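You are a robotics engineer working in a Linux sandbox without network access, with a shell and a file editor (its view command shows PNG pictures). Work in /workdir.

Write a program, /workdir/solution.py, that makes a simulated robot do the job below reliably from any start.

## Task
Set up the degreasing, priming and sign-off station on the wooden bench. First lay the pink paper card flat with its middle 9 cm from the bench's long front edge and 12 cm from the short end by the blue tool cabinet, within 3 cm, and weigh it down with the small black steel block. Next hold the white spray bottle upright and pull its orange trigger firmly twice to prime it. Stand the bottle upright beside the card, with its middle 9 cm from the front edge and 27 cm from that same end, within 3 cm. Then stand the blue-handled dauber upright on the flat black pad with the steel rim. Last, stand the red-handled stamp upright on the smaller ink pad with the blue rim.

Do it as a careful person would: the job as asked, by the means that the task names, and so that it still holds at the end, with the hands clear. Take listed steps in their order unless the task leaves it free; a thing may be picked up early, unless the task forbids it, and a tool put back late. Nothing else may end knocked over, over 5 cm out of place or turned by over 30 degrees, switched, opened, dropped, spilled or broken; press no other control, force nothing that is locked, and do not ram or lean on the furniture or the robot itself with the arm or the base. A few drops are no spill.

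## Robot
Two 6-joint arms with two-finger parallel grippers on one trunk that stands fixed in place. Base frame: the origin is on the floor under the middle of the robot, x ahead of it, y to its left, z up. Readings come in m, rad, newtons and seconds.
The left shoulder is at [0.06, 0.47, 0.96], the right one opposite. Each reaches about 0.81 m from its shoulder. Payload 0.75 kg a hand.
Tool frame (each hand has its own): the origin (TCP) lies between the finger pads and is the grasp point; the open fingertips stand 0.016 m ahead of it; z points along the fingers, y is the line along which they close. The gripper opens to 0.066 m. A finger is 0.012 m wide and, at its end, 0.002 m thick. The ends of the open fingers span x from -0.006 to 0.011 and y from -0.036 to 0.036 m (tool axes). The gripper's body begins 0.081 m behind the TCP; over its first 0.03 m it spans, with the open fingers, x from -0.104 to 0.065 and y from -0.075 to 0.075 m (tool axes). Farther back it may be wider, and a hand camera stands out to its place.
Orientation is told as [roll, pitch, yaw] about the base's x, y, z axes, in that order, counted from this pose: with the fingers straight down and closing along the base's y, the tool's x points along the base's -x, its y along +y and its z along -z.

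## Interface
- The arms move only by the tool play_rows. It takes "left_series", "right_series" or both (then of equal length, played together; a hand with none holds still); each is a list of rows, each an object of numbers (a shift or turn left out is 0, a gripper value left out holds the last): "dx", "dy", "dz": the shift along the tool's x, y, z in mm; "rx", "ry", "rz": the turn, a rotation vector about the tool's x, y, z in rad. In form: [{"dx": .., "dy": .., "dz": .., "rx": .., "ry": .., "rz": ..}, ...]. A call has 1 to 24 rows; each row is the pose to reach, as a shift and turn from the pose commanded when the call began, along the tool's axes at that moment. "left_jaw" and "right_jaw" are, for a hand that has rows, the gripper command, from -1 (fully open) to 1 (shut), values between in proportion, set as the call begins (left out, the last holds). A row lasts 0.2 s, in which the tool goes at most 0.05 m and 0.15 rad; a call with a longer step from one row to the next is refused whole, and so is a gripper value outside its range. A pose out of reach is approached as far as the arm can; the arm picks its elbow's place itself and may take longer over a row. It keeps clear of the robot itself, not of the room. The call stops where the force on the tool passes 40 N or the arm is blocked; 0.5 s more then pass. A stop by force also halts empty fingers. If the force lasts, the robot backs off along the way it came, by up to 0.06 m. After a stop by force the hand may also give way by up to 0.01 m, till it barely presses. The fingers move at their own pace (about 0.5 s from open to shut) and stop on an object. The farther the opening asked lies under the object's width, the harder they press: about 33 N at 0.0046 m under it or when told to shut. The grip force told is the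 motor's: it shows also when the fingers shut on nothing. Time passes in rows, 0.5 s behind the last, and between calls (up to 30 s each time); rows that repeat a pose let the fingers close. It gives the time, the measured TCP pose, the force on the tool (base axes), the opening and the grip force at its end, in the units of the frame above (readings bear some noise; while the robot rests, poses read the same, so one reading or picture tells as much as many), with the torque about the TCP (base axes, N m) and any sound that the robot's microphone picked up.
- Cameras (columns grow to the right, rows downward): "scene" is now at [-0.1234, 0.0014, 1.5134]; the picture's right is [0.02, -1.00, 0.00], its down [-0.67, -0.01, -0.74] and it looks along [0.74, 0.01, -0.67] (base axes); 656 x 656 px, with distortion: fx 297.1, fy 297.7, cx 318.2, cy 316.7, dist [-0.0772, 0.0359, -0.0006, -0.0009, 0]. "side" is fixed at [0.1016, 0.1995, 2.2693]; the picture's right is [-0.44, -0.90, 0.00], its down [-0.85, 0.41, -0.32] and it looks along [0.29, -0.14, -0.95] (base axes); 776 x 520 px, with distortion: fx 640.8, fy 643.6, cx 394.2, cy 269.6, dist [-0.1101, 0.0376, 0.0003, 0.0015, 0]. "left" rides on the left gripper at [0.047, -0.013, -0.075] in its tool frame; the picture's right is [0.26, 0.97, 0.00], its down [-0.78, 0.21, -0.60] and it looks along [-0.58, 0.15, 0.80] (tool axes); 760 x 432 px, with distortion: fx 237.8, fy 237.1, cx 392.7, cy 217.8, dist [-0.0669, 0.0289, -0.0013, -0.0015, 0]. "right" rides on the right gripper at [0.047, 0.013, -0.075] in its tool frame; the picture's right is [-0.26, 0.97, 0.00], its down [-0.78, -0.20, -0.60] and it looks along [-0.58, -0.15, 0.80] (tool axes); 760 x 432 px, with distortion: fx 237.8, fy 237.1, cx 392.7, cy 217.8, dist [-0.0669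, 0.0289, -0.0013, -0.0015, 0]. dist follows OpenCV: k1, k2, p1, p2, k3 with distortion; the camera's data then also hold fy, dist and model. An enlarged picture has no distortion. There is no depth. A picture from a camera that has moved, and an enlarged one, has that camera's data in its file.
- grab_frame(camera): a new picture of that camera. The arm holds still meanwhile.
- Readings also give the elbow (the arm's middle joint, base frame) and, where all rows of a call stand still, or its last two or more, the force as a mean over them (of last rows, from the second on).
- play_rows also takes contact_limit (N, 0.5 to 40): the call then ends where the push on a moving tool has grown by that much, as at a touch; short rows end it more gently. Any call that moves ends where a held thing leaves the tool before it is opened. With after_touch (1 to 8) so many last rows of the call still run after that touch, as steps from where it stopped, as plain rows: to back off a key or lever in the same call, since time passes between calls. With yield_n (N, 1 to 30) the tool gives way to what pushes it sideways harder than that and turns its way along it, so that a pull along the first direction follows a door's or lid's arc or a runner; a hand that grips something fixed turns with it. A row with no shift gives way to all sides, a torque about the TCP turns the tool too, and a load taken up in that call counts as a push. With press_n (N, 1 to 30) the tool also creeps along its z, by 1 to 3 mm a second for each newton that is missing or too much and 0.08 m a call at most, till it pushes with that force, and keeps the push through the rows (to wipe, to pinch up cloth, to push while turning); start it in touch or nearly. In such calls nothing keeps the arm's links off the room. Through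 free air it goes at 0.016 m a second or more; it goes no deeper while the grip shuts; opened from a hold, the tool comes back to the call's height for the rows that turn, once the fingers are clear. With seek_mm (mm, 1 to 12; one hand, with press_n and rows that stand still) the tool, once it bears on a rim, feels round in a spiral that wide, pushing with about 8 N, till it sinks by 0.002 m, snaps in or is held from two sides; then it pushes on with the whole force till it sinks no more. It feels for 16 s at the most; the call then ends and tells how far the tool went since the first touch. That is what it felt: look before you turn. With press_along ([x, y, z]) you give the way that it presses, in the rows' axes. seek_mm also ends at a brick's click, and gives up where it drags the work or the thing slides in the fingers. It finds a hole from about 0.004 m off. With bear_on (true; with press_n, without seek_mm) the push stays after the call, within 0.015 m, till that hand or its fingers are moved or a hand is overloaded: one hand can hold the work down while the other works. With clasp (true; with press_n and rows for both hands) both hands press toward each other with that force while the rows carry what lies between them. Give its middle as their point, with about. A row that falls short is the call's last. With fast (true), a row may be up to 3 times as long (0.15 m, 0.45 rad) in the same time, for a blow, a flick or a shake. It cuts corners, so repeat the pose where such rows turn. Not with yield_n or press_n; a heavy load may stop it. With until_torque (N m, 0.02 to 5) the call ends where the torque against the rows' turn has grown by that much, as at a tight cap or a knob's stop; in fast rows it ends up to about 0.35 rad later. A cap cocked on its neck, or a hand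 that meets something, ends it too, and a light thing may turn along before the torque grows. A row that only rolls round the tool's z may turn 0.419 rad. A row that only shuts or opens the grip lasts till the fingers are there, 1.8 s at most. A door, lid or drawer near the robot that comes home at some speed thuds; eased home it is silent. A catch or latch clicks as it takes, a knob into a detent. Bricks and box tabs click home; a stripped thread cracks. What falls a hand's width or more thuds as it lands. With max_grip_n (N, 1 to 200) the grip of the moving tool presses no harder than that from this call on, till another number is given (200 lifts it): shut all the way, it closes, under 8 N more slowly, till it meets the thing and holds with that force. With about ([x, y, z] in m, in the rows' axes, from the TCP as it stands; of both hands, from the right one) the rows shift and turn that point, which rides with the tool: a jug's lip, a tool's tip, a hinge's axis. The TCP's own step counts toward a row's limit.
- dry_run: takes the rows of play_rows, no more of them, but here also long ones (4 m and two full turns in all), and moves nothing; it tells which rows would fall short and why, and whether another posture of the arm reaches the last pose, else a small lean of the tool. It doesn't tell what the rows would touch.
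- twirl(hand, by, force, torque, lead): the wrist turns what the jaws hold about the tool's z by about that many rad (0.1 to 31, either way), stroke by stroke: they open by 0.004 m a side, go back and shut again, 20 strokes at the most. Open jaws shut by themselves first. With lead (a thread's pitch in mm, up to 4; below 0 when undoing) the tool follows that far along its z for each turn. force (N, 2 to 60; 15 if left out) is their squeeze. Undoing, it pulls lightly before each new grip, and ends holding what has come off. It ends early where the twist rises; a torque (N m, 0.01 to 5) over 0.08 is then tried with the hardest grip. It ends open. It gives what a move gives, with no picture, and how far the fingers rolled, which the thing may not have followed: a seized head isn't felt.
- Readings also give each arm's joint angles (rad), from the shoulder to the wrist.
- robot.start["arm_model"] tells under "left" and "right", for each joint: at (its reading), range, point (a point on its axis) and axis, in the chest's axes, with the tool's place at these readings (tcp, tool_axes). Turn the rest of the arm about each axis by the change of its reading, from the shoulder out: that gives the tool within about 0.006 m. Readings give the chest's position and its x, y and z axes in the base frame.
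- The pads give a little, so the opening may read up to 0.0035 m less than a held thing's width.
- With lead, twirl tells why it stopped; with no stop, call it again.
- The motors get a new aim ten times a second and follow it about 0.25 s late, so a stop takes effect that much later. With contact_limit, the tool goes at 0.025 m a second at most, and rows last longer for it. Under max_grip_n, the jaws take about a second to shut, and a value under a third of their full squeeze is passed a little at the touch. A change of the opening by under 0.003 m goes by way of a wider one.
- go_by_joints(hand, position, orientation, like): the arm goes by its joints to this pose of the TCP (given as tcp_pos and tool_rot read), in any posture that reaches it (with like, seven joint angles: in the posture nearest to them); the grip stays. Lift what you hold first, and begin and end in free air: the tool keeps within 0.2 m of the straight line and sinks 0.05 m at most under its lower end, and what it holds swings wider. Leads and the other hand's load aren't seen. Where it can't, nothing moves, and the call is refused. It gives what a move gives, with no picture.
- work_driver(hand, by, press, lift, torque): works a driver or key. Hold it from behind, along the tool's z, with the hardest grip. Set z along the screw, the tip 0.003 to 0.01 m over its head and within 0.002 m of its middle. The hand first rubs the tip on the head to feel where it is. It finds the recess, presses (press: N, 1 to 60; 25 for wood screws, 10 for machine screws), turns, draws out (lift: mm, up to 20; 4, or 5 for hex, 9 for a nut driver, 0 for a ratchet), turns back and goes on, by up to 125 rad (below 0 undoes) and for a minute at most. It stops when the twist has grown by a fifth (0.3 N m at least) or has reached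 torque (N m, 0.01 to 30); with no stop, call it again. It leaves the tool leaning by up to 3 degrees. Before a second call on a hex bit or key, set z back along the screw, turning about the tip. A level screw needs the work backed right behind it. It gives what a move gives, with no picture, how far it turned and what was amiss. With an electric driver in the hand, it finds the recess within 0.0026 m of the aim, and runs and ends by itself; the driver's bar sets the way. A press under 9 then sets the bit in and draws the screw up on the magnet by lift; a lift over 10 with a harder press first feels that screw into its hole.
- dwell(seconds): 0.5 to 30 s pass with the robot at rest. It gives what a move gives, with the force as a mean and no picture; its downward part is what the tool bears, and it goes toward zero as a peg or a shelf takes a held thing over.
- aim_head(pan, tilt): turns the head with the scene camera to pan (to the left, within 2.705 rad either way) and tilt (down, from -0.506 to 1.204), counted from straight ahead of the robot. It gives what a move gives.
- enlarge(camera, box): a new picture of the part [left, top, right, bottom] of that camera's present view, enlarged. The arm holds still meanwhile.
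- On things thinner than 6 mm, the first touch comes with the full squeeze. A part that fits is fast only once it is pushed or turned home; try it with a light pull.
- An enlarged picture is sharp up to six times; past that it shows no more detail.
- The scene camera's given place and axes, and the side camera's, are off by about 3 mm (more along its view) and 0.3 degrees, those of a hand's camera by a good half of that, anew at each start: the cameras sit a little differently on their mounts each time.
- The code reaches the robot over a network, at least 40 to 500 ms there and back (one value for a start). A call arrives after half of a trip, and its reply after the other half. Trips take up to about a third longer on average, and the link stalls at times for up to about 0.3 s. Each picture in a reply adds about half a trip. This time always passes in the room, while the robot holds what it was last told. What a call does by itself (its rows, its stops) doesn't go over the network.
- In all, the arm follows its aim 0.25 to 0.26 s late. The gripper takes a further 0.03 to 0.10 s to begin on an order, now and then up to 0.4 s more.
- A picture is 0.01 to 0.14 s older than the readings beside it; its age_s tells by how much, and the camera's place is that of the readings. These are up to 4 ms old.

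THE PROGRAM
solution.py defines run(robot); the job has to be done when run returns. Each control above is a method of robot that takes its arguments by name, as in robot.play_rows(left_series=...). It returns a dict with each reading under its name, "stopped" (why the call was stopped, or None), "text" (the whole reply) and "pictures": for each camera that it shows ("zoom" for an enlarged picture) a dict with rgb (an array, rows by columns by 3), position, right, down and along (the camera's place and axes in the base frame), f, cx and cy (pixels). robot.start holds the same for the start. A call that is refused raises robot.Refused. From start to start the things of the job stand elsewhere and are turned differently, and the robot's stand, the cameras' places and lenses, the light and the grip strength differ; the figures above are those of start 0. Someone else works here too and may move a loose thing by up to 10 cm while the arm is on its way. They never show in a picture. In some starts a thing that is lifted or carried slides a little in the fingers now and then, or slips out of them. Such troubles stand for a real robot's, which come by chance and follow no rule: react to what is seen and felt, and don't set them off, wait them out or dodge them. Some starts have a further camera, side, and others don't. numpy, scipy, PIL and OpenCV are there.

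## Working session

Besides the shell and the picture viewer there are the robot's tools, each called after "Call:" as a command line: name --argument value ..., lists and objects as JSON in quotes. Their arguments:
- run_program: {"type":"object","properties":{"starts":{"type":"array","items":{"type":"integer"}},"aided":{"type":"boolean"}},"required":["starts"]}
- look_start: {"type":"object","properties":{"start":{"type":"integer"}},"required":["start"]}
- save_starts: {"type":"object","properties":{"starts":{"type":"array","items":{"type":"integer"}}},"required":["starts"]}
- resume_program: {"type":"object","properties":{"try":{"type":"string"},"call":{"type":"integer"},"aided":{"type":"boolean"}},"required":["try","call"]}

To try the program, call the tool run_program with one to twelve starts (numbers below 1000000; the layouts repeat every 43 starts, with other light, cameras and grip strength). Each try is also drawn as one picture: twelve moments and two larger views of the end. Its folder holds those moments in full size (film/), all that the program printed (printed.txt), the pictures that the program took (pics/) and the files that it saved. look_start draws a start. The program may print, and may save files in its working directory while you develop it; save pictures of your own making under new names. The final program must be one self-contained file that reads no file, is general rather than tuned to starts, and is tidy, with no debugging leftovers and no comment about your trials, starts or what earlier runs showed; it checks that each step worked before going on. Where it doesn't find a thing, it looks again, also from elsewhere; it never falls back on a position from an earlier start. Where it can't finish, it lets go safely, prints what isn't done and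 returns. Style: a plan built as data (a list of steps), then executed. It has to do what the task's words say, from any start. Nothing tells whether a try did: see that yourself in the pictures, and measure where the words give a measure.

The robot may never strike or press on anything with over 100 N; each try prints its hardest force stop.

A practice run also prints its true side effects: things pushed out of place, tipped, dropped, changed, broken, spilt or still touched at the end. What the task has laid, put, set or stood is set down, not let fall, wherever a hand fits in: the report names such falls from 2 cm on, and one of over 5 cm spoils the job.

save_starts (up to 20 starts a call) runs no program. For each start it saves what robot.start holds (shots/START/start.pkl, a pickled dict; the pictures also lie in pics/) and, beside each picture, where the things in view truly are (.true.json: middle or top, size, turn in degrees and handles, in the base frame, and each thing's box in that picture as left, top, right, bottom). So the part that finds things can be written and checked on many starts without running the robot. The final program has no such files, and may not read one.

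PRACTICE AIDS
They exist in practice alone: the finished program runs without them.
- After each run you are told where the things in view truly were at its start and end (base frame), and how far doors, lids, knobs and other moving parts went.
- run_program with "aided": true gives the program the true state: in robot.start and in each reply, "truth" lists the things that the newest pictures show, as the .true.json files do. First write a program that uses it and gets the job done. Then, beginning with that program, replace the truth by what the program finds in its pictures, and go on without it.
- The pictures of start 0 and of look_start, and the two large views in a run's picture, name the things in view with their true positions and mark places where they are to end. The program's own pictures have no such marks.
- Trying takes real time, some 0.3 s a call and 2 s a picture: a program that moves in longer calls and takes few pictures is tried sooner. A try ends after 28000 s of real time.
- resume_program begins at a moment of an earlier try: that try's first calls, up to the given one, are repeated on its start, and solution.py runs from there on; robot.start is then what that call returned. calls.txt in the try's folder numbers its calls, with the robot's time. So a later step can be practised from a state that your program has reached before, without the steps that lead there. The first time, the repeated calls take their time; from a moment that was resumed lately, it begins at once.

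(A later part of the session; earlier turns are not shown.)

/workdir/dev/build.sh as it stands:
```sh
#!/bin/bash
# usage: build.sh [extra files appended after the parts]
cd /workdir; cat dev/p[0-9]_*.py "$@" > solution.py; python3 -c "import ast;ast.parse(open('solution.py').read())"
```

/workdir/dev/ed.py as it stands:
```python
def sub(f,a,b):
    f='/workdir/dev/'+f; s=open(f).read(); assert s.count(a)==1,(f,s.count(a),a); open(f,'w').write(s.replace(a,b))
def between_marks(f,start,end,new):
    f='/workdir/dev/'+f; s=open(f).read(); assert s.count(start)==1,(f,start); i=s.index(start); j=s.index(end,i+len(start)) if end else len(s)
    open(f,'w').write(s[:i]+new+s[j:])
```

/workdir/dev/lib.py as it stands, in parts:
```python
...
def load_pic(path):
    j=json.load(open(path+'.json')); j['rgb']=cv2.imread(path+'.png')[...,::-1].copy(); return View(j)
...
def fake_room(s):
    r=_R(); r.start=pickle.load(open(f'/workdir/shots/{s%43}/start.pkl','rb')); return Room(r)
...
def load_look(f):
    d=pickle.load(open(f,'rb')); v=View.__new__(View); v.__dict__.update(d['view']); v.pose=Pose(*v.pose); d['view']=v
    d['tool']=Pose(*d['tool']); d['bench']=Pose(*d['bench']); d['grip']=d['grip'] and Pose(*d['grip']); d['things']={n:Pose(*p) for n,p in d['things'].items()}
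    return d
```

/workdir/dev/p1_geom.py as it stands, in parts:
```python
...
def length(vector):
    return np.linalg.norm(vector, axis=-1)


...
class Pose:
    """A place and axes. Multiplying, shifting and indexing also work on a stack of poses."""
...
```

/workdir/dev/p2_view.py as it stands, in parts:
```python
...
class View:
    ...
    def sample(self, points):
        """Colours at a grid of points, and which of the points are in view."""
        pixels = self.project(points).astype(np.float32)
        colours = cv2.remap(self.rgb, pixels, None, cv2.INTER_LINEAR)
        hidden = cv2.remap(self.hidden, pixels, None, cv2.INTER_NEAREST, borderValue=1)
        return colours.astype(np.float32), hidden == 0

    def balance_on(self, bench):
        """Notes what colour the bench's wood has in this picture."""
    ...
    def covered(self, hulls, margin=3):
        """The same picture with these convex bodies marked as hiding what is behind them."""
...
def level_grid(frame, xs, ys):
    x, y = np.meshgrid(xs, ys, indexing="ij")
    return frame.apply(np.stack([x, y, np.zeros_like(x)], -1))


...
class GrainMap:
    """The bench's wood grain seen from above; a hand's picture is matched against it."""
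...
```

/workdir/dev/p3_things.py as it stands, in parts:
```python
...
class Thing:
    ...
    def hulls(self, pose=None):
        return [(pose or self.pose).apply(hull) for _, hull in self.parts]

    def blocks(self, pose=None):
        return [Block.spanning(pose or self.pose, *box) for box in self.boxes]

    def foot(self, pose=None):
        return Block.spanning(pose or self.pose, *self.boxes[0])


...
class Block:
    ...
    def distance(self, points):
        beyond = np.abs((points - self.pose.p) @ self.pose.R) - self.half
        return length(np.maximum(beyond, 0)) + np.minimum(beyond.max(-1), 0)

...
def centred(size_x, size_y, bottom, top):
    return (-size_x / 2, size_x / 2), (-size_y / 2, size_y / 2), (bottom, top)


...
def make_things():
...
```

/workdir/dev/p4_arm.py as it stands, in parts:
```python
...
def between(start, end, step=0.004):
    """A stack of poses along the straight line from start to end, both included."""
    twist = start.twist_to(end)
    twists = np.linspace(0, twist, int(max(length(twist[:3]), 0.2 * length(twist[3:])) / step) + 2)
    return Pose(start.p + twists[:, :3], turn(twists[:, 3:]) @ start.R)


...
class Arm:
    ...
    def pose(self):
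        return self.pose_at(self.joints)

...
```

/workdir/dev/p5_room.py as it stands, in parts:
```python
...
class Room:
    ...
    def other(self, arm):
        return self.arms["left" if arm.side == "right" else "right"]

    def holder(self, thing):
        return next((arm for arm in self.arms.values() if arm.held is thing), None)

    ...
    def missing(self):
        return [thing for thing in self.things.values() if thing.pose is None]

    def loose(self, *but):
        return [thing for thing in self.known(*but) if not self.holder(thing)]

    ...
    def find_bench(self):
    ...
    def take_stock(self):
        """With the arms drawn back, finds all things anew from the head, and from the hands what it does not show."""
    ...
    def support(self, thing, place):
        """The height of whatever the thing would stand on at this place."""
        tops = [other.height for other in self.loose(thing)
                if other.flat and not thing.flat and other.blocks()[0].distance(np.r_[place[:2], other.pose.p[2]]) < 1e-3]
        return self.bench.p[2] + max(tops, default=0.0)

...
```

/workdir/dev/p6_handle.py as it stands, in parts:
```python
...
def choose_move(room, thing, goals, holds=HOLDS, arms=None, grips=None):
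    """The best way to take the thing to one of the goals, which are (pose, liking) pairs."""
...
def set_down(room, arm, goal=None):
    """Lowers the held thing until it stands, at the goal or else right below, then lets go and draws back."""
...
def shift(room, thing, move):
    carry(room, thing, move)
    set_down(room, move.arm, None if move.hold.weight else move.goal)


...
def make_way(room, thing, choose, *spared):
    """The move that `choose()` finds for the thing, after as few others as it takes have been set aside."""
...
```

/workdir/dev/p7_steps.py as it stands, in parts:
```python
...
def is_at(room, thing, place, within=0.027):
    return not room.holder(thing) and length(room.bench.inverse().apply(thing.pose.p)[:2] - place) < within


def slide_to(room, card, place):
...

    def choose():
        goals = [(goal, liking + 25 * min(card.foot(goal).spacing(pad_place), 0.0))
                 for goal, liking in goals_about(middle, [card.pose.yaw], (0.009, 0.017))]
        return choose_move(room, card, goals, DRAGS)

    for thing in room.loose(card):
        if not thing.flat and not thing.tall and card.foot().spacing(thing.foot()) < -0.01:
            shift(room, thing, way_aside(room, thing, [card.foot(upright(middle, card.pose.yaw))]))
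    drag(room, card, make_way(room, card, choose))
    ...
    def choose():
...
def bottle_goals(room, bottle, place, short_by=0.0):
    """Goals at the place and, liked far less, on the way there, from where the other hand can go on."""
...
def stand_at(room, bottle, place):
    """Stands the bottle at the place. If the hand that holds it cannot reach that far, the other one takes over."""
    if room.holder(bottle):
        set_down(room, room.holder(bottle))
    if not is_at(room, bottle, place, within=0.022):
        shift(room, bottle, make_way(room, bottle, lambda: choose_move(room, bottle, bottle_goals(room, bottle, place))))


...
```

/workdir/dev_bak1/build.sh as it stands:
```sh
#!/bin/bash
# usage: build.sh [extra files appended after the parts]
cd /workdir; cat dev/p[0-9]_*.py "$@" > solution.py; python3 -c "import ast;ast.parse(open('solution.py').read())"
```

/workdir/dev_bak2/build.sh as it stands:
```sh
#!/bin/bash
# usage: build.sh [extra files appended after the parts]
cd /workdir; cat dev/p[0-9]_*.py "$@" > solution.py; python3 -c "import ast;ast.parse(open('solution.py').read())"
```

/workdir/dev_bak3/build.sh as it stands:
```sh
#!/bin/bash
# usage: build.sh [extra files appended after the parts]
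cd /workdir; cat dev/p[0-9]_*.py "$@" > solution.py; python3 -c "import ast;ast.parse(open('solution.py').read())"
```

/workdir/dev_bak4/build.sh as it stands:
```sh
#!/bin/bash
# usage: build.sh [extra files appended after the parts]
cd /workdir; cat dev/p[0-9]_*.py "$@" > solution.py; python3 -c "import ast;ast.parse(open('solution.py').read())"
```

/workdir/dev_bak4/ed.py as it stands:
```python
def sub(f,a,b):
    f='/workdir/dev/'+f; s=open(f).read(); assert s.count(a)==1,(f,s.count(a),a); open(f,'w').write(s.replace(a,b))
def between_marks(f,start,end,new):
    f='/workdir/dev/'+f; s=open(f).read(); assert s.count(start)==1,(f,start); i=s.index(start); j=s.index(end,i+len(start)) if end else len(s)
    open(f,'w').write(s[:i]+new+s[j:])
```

View /workdir/runs/024_start81/pics/004_zoom.png

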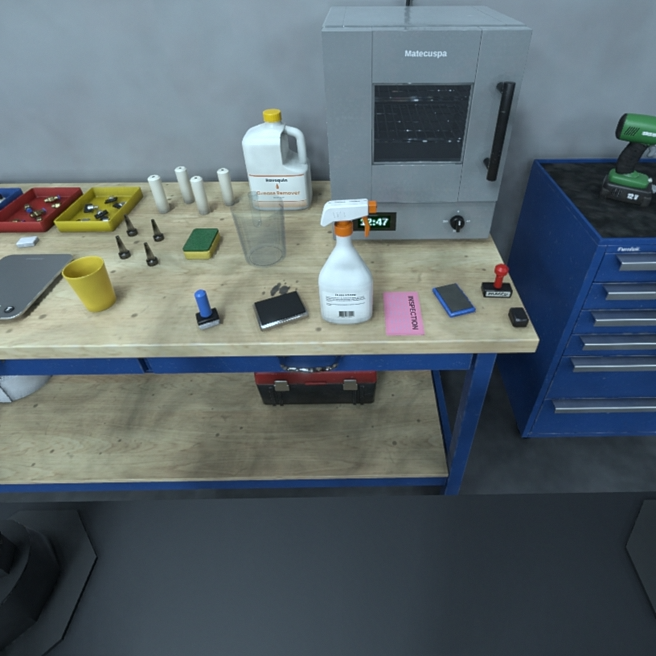

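```bash
cd /workdir; cat > dev/t21.py <<'E'
exec(open('/workdir/dev/lib.py').read())
import os
def raw(v,bench):
    c,s=v.sample(level_grid(bench, np.arange(0.005, 0.3, 0.005), np.arange(0.005, 1.0, 0.005))); return c[s]+1
fs=sorted(glob.glob('runs/02[234]_start*/pics/004_zoom.png'))
rows=[]
for f in fs:
    v=load_pic(f[:-4]); rgb=raw(v,Pose(np.array([0.4,-0.2,0.9])))
    r,g,b=rgb.T
    a=np.c_[np.log(r/g),np.log(g/b)]
    # mode
    H,xe,ye=np.histogram2d(a[:,0],a[:,1],bins=[np.arange(-.3,.6,.02),np.arange(-.3,.9,.02)])
    H=cv2.GaussianBlur(H,(0,0),1.0); i,j=np.unravel_index(H.argmax(),H.shape)
    v.balance_on(Pose(np.array([0.4,-0.2,0.9])))
    w=v.wood
    print(f.split('/')[1],'mode',round(xe[i]+.01,2),round(ye[j]+.01,2),'wood',w,np.log(w[:2]/w[1:]).round(2))
E
python3 dev/t21.py
```

```text
022_start10 mode 0.21 0.29 wood [202. 164. 124.] [0.21 0.28]
022_start11 mode 0.19 0.29 wood [216. 179. 135.] [0.19 0.28]
022_start13 mode 0.15 0.21 wood [230. 198. 161.] [0.15 0.21]
022_start14 mode 0.21 0.29 wood [191. 154. 116.] [0.22 0.28]
022_start15 mode 0.19 0.29 wood [168. 140. 105.] [0.18 0.29]
022_start16 mode 0.19 0.31 wood [208. 171. 127.] [0.2 0.3]
022_start17 mode 0.19 0.25 wood [196. 163. 128.] [0.18 0.24]
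022_start18 mode 0.07 0.21 wood [161. 150. 122.] [0.07 0.21]
022_start19 mode 0.15 0.25 wood [166. 143. 112.] [0.15 0.24]
022_start22 mode 0.13 0.23 wood [172. 153. 123.] [0.12 0.22]
022_start5 mode 0.17 0.33 wood [203. 171. 125.] [0.17 0.31]
022_start6 mode 0.15 0.23 wood [190. 163. 130.] [0.15 0.23]
023_start23 mode 0.11 0.23 wood [158. 143. 112.] [0.1  0.24]
023_start24 mode 0.17 0.23 wood [195. 164. 130.] [0.17 0.23]
023_start25 mode 0.23 0.33 wood [167.  134.5  96. ] [0.22 0.34]
023_start26 mode 0.13 0.29 wood [187. 163. 123.] [0.14 0.28]
023_start27 mode 0.17 0.29 wood [172. 146. 110.] [0.16 0.28]
023_start28 mode 0.23 0.35 wood [211. 167. 118.] [0.23 0.35]
023_start29 mode 0.19 0.23 wood [205. 171. 135.] [0.18 0.24]
023_start30 mode 0.15 0.25 wood [164. 143. 111.] [0.14 0.25]
023_start31 mode 0.15 0.15 wood [199. 171. 148.] [0.15 0.14]
023_start32 mode 0.17 0.31 wood [185. 158. 117.] [0.16 0.3 ]
023_start33 mode 0.21 0.23 wood [162. 133. 106.] [0.2  0.23]
023_start6 mode 0.15 0.23 wood [190. 163. 130.] [0.15 0.23]
024_start78 mode 0.17 0.25 wood [179. 151. 118.] [0.17 0.25]
024_start79 mode 0.17 0.25 wood [212. 179. 139.] [0.17 0.25]
024_start80 mode 0.13 0.19 wood [180. 160. 132.] [0.12 0.19]
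024_start81 mode -0.01 0.13 wood [134.5 127.5  76. ] [0.05 0.52]
024_start83 mode 0.15 0.21 wood [178. 152. 122.] [0.16 0.22]
024_start84 mode 0.19 0.27 wood [175. 145. 110.] [0.19 0.28]
024_start85 mode 0.09 0.21 wood [172. 159. 130.] [0.08 0.2 ]
024_start86 mode 0.25 0.27 wood [224. 175. 135.] [0.25 0.26]
024_start87 mode 0.13 0.19 wood [168. 148. 122.] [0.13 0.19]
024_start88 mode 0.13 0.25 wood [146. 129. 101.] [0.12 0.24]
024_start89 mode 0.11 0.21 wood [184. 164. 135.] [0.12 0.19]
024_start90 mode 0.19 0.29 wood [199. 166. 126.] [0.18 0.28]
```

```bash
cd /workdir; cat > dev/t22.py <<'E'
exec(open('/workdir/dev/lib.py').read())
def est(v,bench,new):
    colours, seen = v.sample(level_grid(bench, np.arange(0.005, 0.3, 0.005), np.arange(0.005, 1.0, 0.005)))
    rgb = colours[seen] + 1
    r, g, b = rgb.T
    if new: woody = rgb[(r > 0.85 * g) & (r < 1.55 * g) & (g > 0.95 * b) & (g < 1.8 * b) & (g > 35)]
    else: woody = rgb[(r > 1.03 * g) & (r < 1.45 * g) & (g > 1.06 * b) & (g < 1.8 * b) & (g > 45)]
    if len(woody) > 30:
        warmth = np.log(woody[:, 0] / woody[:, 2])
        woody = woody[warmth > np.percentile(warmth, 85) - 0.14]
        return np.median(woody[woody[:, 1] >= np.percentile(woody[:, 1], 30)], axis=0),len(woody)
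    return np.full(3,np.nan),0
things=make_things()
for run in sorted(glob.glob('runs/02[234]_start*')):
    out={}
    for f in sorted(glob.glob(run+'/look*.pkl')):
        d=load_look(f); v=d['view'].covered([h for n,p in d['things'].items() for h in things[n].hulls(p)])
        a,_=est(v,d['bench'],0); b,n=est(v,d['bench'],1)
        out.setdefault(d['side'],[]).append(np.r_[np.log(b[:2]/b[1:]),b[1],np.abs(np.log(a/b)).max(),n])
    s=run[5:]
    for k,o in out.items():
        o=np.array(o); s+=f" | {k[0]} {np.nanmedian(o[:,:2],0).round(2)} sd {np.nanstd(o[:,:2],0).round(2)} g {np.nanmin(o[:,2]):.0f}-{np.nanmax(o[:,2]):.0f} d {np.nanmax(o[:,3]):.2f} n {o[:,4].min():.0f}"
    print(s)
E
python3 dev/t22.py
```

```text
022_start10 | r [0.15 0.23] sd [0.01 0.01] g 150-197 d 0.01 n 714 | l [0.17 0.26] sd [0.   0.01] g 129-165 d 0.00 n 607
022_start11 | r [0.16 0.25] sd [0.01 0.01] g 171-222 d 0.00 n 232 | l [0.19 0.28] sd [0.01 0.  ] g 154-187 d 0.00 n 901
022_start13 | r [0.07 0.15] sd [0.01 0.01] g 172-229 d 0.02 n 264 | l [0.15 0.2 ] sd [0.01 0.  ] g 162-208 d 0.00 n 1150
022_start14 | r [0.22 0.31] sd [0.01 0.01] g 131-188 d 0.01 n 216 | l [0.24 0.3 ] sd [0.   0.01] g 138-166 d 0.00 n 540
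022_start15 | r [0.16 0.24] sd [0.01 0.01] g 135-186 d 0.01 n 295 | l [0.17 0.27] sd [0.01 0.01] g 112-156 d 0.01 n 821
022_start16 | r [0.14 0.25] sd [0.02 0.01] g 192-234 d 0.01 n 839 | l [0.17 0.28] sd [0. 0.] g 157-185 d 0.00 n 386
022_start17 | r [0.14 0.21] sd [0.01 0.  ] g 160-208 d 0.01 n 941 | l [0.18 0.22] sd [0.   0.01] g 167-203 d 0.00 n 1053
022_start18 | r [0.11 0.21] sd [0.   0.01] g 159-209 d 0.01 n 191 | l [0.14 0.26] sd [0.   0.01] g 144-169 d 0.00 n 1086
022_start19 | r [0.16 0.22] sd [0.01 0.01] g 158-211 d 0.01 n 213 | l [0.17 0.25] sd [0.01 0.01] g 113-149 d 0.01 n 648
022_start22 | r [0.16 0.23] sd [0.01 0.01] g 128-180 d 0.01 n 900 | l [0.14 0.24] sd [0.   0.01] g 124-167 d 0.00 n 947
022_start5 | r [0.19 0.29] sd [0.01 0.01] g 168-220 d 0.00 n 688 | l [0.14 0.3 ] sd [0.   0.01] g 144-182 d 0.01 n 674
022_start6 | r [0.1  0.17] sd [0.01 0.01] g 149-200 d 0.01 n 266 | l [0.06 0.19] sd [0.01 0.01] g 138-180 d 0.01 n 1083
023_start23 | r [0.13 0.2 ] sd [0.01 0.01] g 134-183 d 0.01 n 313 | l [0.11 0.22] sd [0.   0.01] g 135-162 d 0.00 n 473
023_start24 | r [0.17 0.24] sd [0.01 0.  ] g 172-208 d 0.00 n 797 | l [0.17 0.25] sd [0.01 0.01] g 168-210 d 0.00 n 624
023_start25 | r [0.15 0.28] sd [0.01 0.01] g 149-195 d 0.01 n 344 | l [0.15 0.29] sd [0.   0.01] g 126-161 d 0.01 n 925
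023_start26 | r [0.13 0.26] sd [0.01 0.01] g 146-202 d 0.02 n 141 | l [0.17 0.33] sd [0.   0.01] g 144-185 d 0.01 n 494
023_start27 | r [0.22 0.26] sd [0.01 0.01] g 127-181 d 0.01 n 276 | l [0.15 0.25] sd [0.   0.01] g 133-169 d 0.00 n 338
023_start28 | r [0.15 0.26] sd [0.01 0.01] g 163-200 d 0.01 n 274 | l [0.18 0.3 ] sd [0.   0.01] g 133-158 d 0.00 n 460
023_start29 | r [0.14 0.2 ] sd [0.01 0.01] g 153-215 d 0.01 n 413 | l [0.15 0.19] sd [0.01 0.  ] g 167-196 d 0.00 n 1009
023_start30 | r [0.15 0.22] sd [0.   0.01] g 127-187 d 0.01 n 153 | l [0.2  0.28] sd [0.01 0.01] g 121-155 d 0.01 n 312
023_start31 | r [0.13 0.16] sd [0.01 0.01] g 147-199 d 0.00 n 378 | l [0.09 0.18] sd [0.01 0.01] g 112-156 d 0.01 n 329
023_start32 | r [0.15 0.28] sd [0.01 0.01] g 120-161 d 0.01 n 556 | l [0.18 0.31] sd [0.01 0.01] g 129-157 d 0.00 n 986
023_start33 | r [0.13 0.16] sd [0.   0.01] g 131-181 d 0.01 n 709 | l [0.15 0.19] sd [0.   0.01] g 133-163 d 0.00 n 817
023_start6 | r [0.1  0.17] sd [0.01 0.01] g 142-190 d 0.01 n 261 | l [0.07 0.18] sd [0.   0.01] g 138-189 d 0.01 n 1118
024_start78 | r [0.11 0.2 ] sd [0.01 0.01] g 156-216 d 0.01 n 470 | l [0.08 0.19] sd [0.   0.01] g 137-177 d 0.01 n 582
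024_start79 | r [0.14 0.22] sd [0.01 0.01] g 147-180 d 0.01 n 715 | l [0.2  0.24] sd [0.   0.01] g 136-170 d 0.01 n 474
024_start80 | r [0.12 0.2 ] sd [0.   0.01] g 144-189 d 0.01 n 630 | l [0.13 0.21] sd [0.   0.01] g 163-193 d 0.00 n 820
024_start81
024_start83 | r [0.12 0.18] sd [0. 0.] g 152-196 d 0.01 n 730 | l [0.17 0.22] sd [0.01 0.01] g 131-185 d 0.01 n 310
024_start84 | r [0.2  0.27] sd [0.01 0.01] g 124-192 d 0.02 n 561 | l [0.2  0.28] sd [0.   0.01] g 121-156 d 0.00 n 762
024_start85 | r [0.19 0.24] sd [0.   0.01] g 156-188 d 0.01 n 472 | l [0.17 0.28] sd [0.   0.01] g 133-172 d 0.01 n 649
024_start86 | r [0.13 0.19] sd [0.01 0.01] g 177-224 d 0.01 n 827 | l [0.18 0.23] sd [0. 0.] g 155-182 d 0.00 n 358
024_start87 | r [0.13 0.24] sd [0.01 0.01] g 129-184 d 0.01 n 189 | l [0.16 0.24] sd [0. 0.] g 132-161 d 0.00 n 495
024_start88 | r [0.09 0.19] sd [0.   0.01] g 157-213 d 0.03 n 714 | l [0.11 0.24] sd [0. 0.] g 135-159 d 0.00 n 614
024_start89 | r [0.13 0.19] sd [0.01 0.01] g 160-206 d 0.01 n 248 | l [0.1  0.19] sd [0.01 0.01] g 136-207 d 0.00 n 272
024_start90 | r [0.19 0.25] sd [0.01 0.02] g 134-174 d 0.00 n 457 | l [0.19 0.26] sd [0.   0.01] g 145-181 d 0.00 n 1242
```

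```bash
cd /workdir; python3 - <<'E'
exec(open('/workdir/dev/ed.py').read())
sub('p2_view.py',"woody = rgb[(r > 1.03 * g) & (r < 1.45 * g) & (g > 1.06 * b) & (g < 1.8 * b) & (g > 45)]","woody = rgb[(r > 0.85 * g) & (r < 1.55 * g) & (g > 0.95 * b) & (g < 1.8 * b) & (g > 35)]")
E
ls runs/024_start80/pics | head -30; cat runs/024_start80/calls.txt | head -12; cat dev/t16.py | head -30
```

```text
000_left.json
000_left.png
000_right.json
000_right.png
000_scene.json
000_scene.png
000_side.json
000_side.png
004_zoom.json
004_zoom.png
005_zoom.json
005_zoom.png
007_zoom.json
007_zoom.png
008_zoom.json
008_zoom.png
009_zoom.json
009_zoom.png
012_right.json
012_right.png
015_right.json
015_right.png
017_right.json
017_right.png
020_right.json
020_right.png
022_right.json
022_right.png
027_right.json
027_right.png
1 5.0 s play_rows
2 9.5 s play_rows
3 9.9 s enlarge
4 10.6 s enlarge
5 11.2 s enlarge
6 11.7 s enlarge
7 12.2 s enlarge
8 21.6 s play_rows
9 21.9 s grab_frame
10 27.6 s play_rows
11 27.9 s grab_frame
12 31.8 s play_rows
__name__='x'
exec(open('/workdir/dev/t14.py').read().replace("glob.glob('/workdir/runs/020*')","glob.glob('/workdir/runs/02[01]*')"))
T=make_things(); ev(T,['ink pad','dauber'])
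```

```bash
cd /workdir; cat > dev/t23.py <<'E'
exec(open('/workdir/dev/lib.py').read())
def survey(run,fx):
    s=int(run.split('start')[1]); room=fake_room(s)
    fs=sorted(glob.glob(run+'/pics/*_zoom.png'))[:5]; it=iter(fs)
    def zoom(points):
        v=load_pic(next(it)[:-4]); v.rgb=fx(v.rgb)
        if room.bench: v.balance_on(room.bench)
        return v
    room.zoom=zoom; room.scout=lambda t:None
    room.bench=find_bench(zoom(None)); room.grain=GrainMap(room.bench); room.take_stock()
    return room
def cast(g,blur=0,noise=0):
    def f(rgb):
        x=rgb.astype(np.float32)*np.array(g,np.float32)
        if blur: x=cv2.GaussianBlur(x,(0,0),blur)
        if noise: x+=np.random.default_rng(0).normal(size=x.shape).astype(np.float32)*noise
        return np.clip(x,0,255).astype(np.uint8)
    return f
FX={'cool':cast((.88,1,1.12)),'warm':cast((1.12,1,.86)),'green':cast((.9,1,.9)),'mag':cast((1.08,.97,1.1)),'dark':cast((.6,.6,.6),0,2),'bright':cast((1.25,1.25,1.25)),'blur':cast((1,1,1),1.5,4)}
runs=[r for r in sorted(glob.glob(sys.argv[1])) if not r.endswith('81')]
for run in runs:
    base=survey(run,lambda x:x); out=run[5:]+' miss '+str([t.name for t in base.missing()])
    for k,fx in FX.items():
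        try: r=survey(run,fx)
        except Trouble as e: out+=f' | {k}: {e}'; continue
        e=length(r.bench.p-base.bench.p)
        if e>0.004: out+=f' | {k}: bench {e*1000:.0f}'
        for n,t in r.things.items():
            b=base.things[n]
            if b.pose is None: continue
            if t.pose is None: out+=f' | {k}: no {n}'
            elif length(t.pose.p-b.pose.p)>0.008: out+=f' | {k}: {n} {length(t.pose.p-b.pose.p)*1000:.0f}'
    print(out,flush=True)
E
(timeout 570 python3 dev/t23.py 'runs/024*' > /tmp/a.txt 2>&1 &  timeout 570 python3 dev/t23.py 'runs/022*' > /tmp/b.txt 2>&1; wait); cat /tmp/a.txt /tmp/b.txt
```

```text
024_start78 miss []
024_start79 miss []
024_start80 miss []
024_start83 miss []
024_start84 miss []
024_start85 miss []
024_start86 miss []
024_start87 miss []
024_start88 miss []
024_start89 miss []
024_start90 miss []
022_start10 miss []
022_start11 miss []
022_start13 miss []
022_start14 miss []
022_start15 miss []
022_start16 miss []
022_start17 miss []
022_start18 miss []
022_start19 miss []
022_start22 miss []
022_start5 miss []
022_start6 miss []
```

```bash
cd /workdir; bash dev/build.sh; awk 'length>120{print FILENAME":"FNR": "length": "$0}' dev/p[0-9]_*.py; python3 -m pyflakes solution.py 2>&1 | head; python3 - <<'E'
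import re,collections
s=open('/workdir/solution.py').read()
names=set(re.findall(r'def (\w+)',s))|set(re.findall(r'^\s*([A-Z_]{3,}) = ',s,re.M))
print([n for n in names if len(re.findall(r'\b'+n+r'\b',s))<2])
E
```

```text
dev/p2_view.py:216: 126:             votes = fits[(index, *np.moveaxis(np.clip(cells, 0, side - 1), -1, 0))] * (np.abs(cells - reach) <= reach).all(-1)
dev/p3_things.py:95: 121:               [centred(0.062, 0.03, 0, 0.023), centred(0.015, 0.015, 0.023, 0.056), centred(0.024, 0.024, 0.056, 0.078)],
dev/p4_arm.py:255: 121:         steps = np.array([np.interp(np.linspace(0, progress[-1], count + 1)[1:], progress, joint) for joint in path.T]).T
dev/p4_arm.py:295: 121:         """Goes straight to the pose and corrects until it is that near, along x, y and z. Backs off if it is blocked."""
dev/p5_room.py:110: 122:                 if other.flat and not thing.flat and other.blocks()[0].distance(np.r_[place[:2], other.pose.p[2]]) < 1e-3]
dev/p6_handle.py:239: 123:     """Takes the thing along its way, after picking it up if need be. A light one goes in stretches, with looks between."""
dev/p7_steps.py:99: 122:     """Puts the held bottle's place right, sideways, in height and in turn, by its orange parts as seen from the front."""
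dev/p7_steps.py:160: 121:         shift(room, bottle, make_way(room, bottle, lambda: choose_move(room, bottle, bottle_goals(room, bottle, place))))
python3.13: No module named pyflakes
['__post_init__', '__getitem__', 'run', '__mul__']
```

```bash
cd /workdir; cat runs/024_start84/printed.txt; echo; grep -n "stamp\|TROUBLE\|slid" runs/024_start84/trace.txt | tail -32 | cut -c1-200; echo; cat runs/024_start87/printed.txt; grep -n "stamp\|TROUBLE\|slid" runs/024_start87/trace.txt | tail -16 | cut -c1-200
```

```text
Setback: the stamp slipped out of the hand.
All steps are done.

36:[22]   slid 0.0 z 26.3 true (25.0, 0, array([6.5, 0. ]))
40:[24]   slid 0.0 z 25.9 true (26.0, 0, array([ 6.3, -0.4]))
44:[26]   slid 0.0 z 25.8 true (25.0, 0, array([ 6.9, -0.7]))
108:[58]   slid 0.0 z 24.6 true (24.0, 0, array([7.8, 0.4]))
113:[61]   slid 0.0 z 29.5 true (29.0, 1, array([ 8.1, -0.5]))
117:[63]   slid 0.0 z 25.2 true (25.0, 1, array([ 8.3, -0.2]))
151:[80]   slid 0.0 z 24.4 true (24.0, 0, array([7.7, 0.1]))
155:[82]   slid 0.0 z 28.7 true (28.0, 0, array([ 8. , -0.2]))
159:[84]   slid 0.0 z 25.2 true (24.0, 1, array([7. , 0.1]))
163:[86]   slid 0.0 z 26.7 true (26.0, 1, array([7.4, 1. ]))
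264:[144]   slid 0.0 z 46.0 true (46.0, 0, array([10.9,  3.1]))
268:[146]   slid 0.0 z 46.8 true (47.0, 1, array([10.6,  2. ]))
272:[148]   slid 0.0 z 44.8 true (45.0, 0, array([10.6,  1.3]))
276:[150]   slid 0.0 z 45.4 true (45.0, 1, array([9.7, 0.2]))
287:[155] STEP stand the stamp on the ink pad
288:[155] choose stamp right head 55 tilt 38 top True turn 56 goal [ 90.1 165.5  13. ] lift 26.0 3.1
295:[159]   hand stamp seen (0.8, 1.0) moved [-0.7  1.2] -4 true [ 7.5 -0.7]
299:[161]   hand stamp seen (0.79, 1.0) moved [0. 0.] 0 true [ 7.5 -0.7]
303:[163]   hand stamp seen (0.78, 0.99) moved [-0.1 -0.9] 2 true [ 7.3 -1.5]
310:[167]   slid 24.0 z 40.1 true (1.0, 17, array([  6.7, -18. ]))
312:[168] TROUBLE the stamp slipped out of the hand
320:[174] STEP stand the stamp on the ink pad
321:[174] choose stamp right head 52 tilt 45 top True turn 59 goal [ 90.2 165.5  13. ] lift 26.0 1.0
326:[177]   hand stamp seen (0.83, 1.0) moved [-1.2  1.2] -3 true [ 7.9 -0.6]
330:[179]   hand stamp seen (0.81, 1.0) moved [ 0.  -0.5] -1 true [ 7.9 -1.1]
334:[181]   hand stamp seen (0.82, 1.0) moved [0. 0.] 3 true [ 7.9 -1.1]
341:[185]   slid 0.0 z 39.1 true (39.0, 1, array([ 6.9, -2.3]))
345:[187]   slid 0.0 z 38.6 true (38.0, 1, array([ 8.3, -1.9]))
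349:[189]   slid 0.0 z 37.3 true (38.0, 0, array([ 8.2, -2.1]))
353:[191]   slid 0.0 z 38.8 true (40.0, 0, array([ 7.7, -1.4]))
362:[196]   hand stamp seen (0.75, 0.46) moved [-1.3 -0.2] -17 true [6.3 1.2]
363:[196] DONE True {'stamp': [89.0, 169.0], 'ink pad': [90.0, 166.0]}

All steps are done.
89:[50]   slid 0.0 z 24.9 true (25.0, 0, array([8.6, 1.5]))
93:[52]   slid 0.0 z 25.4 true (26.0, 1, array([9.3, 2.6]))
97:[54]   slid 0.0 z 27.5 true (27.0, 1, array([8.6, 2.1]))
228:[131]   slid 0.0 z 46.0 true (45.0, 0, array([4.6, 3.9]))
232:[133]   slid 0.0 z 44.6 true (44.0, 1, array([5.6, 3.2]))
236:[135]   slid 0.0 z 44.0 true (43.0, 1, array([6.2, 2.9]))
247:[140] STEP stand the stamp on the ink pad
248:[140] choose stamp right head -29 tilt 52 top True turn 18 goal [262.4  98.7  13. ] lift 26.0 1.8
257:[146]   hand stamp seen (0.86, 1.0) moved [-0.5 -0.5] -3 true [10.4  0.5]
261:[148]   hand stamp seen (0.86, 1.0) moved [-0.5  0. ] 1 true [9.9 0.5]
269:[152]   hand stamp seen (0.86, 1.0) moved [0.9 1.4] -1 true [10.8  1.9]
276:[156]   slid 14.0 z 41.6 true (21.0, 6, array([10.2,  4. ]))
282:[159]   slid 14.0 z 52.6 true (32.0, 5, array([8.8, 3.3]))
286:[161]   slid 14.0 z 52.5 true (30.0, 5, array([9.1, 2.3]))
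297:[167]   hand stamp seen (0.97, 0.42) moved [ 1.5 -4.2] 0 true [11.4  0.9]
298:[167] DONE True {'stamp': [270.0, 96.0], 'ink pad': [262.0, 99.0]}
```

```bash
cd /workdir; python3 - <<'E'
exec(open('/workdir/dev/ed.py').read())
sub('p2_view.py',"""            votes = fits[(index, *np.moveaxis(np.clip(cells, 0, side - 1), -1, 0))] * (np.abs(cells - reach) <= reach).all(-1)
""","""            in_reach = (np.abs(cells - reach) <= reach).all(-1)
            votes = fits[(index, *np.moveaxis(np.clip(cells, 0, side - 1), -1, 0))] * in_reach
""")
sub('p3_things.py',"""              [centred(0.062, 0.03, 0, 0.023), centred(0.015, 0.015, 0.023, 0.056), centred(0.024, 0.024, 0.056, 0.078)],
""","""              [centred(0.062, 0.03, 0, 0.023), centred(0.015, 0.015, 0.023, 0.056),
               centred(0.024, 0.024, 0.056, 0.078)],
""")
sub('p4_arm.py',"""        steps = np.array([np.interp(np.linspace(0, progress[-1], count + 1)[1:], progress, joint) for joint in path.T]).T
""","""        marks = np.linspace(0, progress[-1], count + 1)[1:]
        steps = np.array([np.interp(marks, progress, joint) for joint in path.T]).T
""")
sub('p4_arm.py',"Goes straight to the pose and corrects until it is that near, along x, y and z. Backs off if it is blocked.","Goes straight to the pose and corrects until it is that near, along x, y and z. Backs off if blocked.")
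sub('p5_room.py',"""        tops = [other.height for other in self.loose(thing)
                if other.flat and not thing.flat and other.blocks()[0].distance(np.r_[place[:2], other.pose.p[2]]) < 1e-3]
""","""        tops = [other.height for other in self.loose(thing)
                if other.flat and not thing.flat and other.foot().distance(np.r_[place[:2], other.pose.p[2]]) < 1e-3]
""")
sub('p6_handle.py',"Takes the thing along its way, after picking it up if need be. A light one goes in stretches, with looks between.","Takes the thing along its way, after picking it up if need be. A light one is looked at every so often.")
sub('p7_steps.py',"Puts the held bottle's place right, sideways, in height and in turn, by its orange parts as seen from the front.","Puts the held bottle's place right, sideways, in height and in turn, by its orange parts seen from the front.")
sub('p7_steps.py',"""    if room.holder(bottle):
        set_down(room, room.holder(bottle))
    if not is_at(room, bottle, place, within=0.022):
        shift(room, bottle, make_way(room, bottle, lambda: choose_move(room, bottle, bottle_goals(room, bottle, place))))
""","""    def choose():
        return choose_move(room, bottle, bottle_goals(room, bottle, place))

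    if room.holder(bottle):
        set_down(room, room.holder(bottle))
    if not is_at(room, bottle, place, within=0.022):
        shift(room, bottle, make_way(room, bottle, choose))
""")
E
awk 'length>120{print FILENAME":"FNR": "length}' dev/p[0-9]_*.py; cp -r dev dev_bak5; bash dev/build.sh dev/dbg.py; python3 -c "import ast;ast.parse(open('solution.py').read())"; du -sh runs; df -h /workdir | tail -1
```

```text
4.4G	runs
/dev/vda        252G  6.1G   76G   8% /
```

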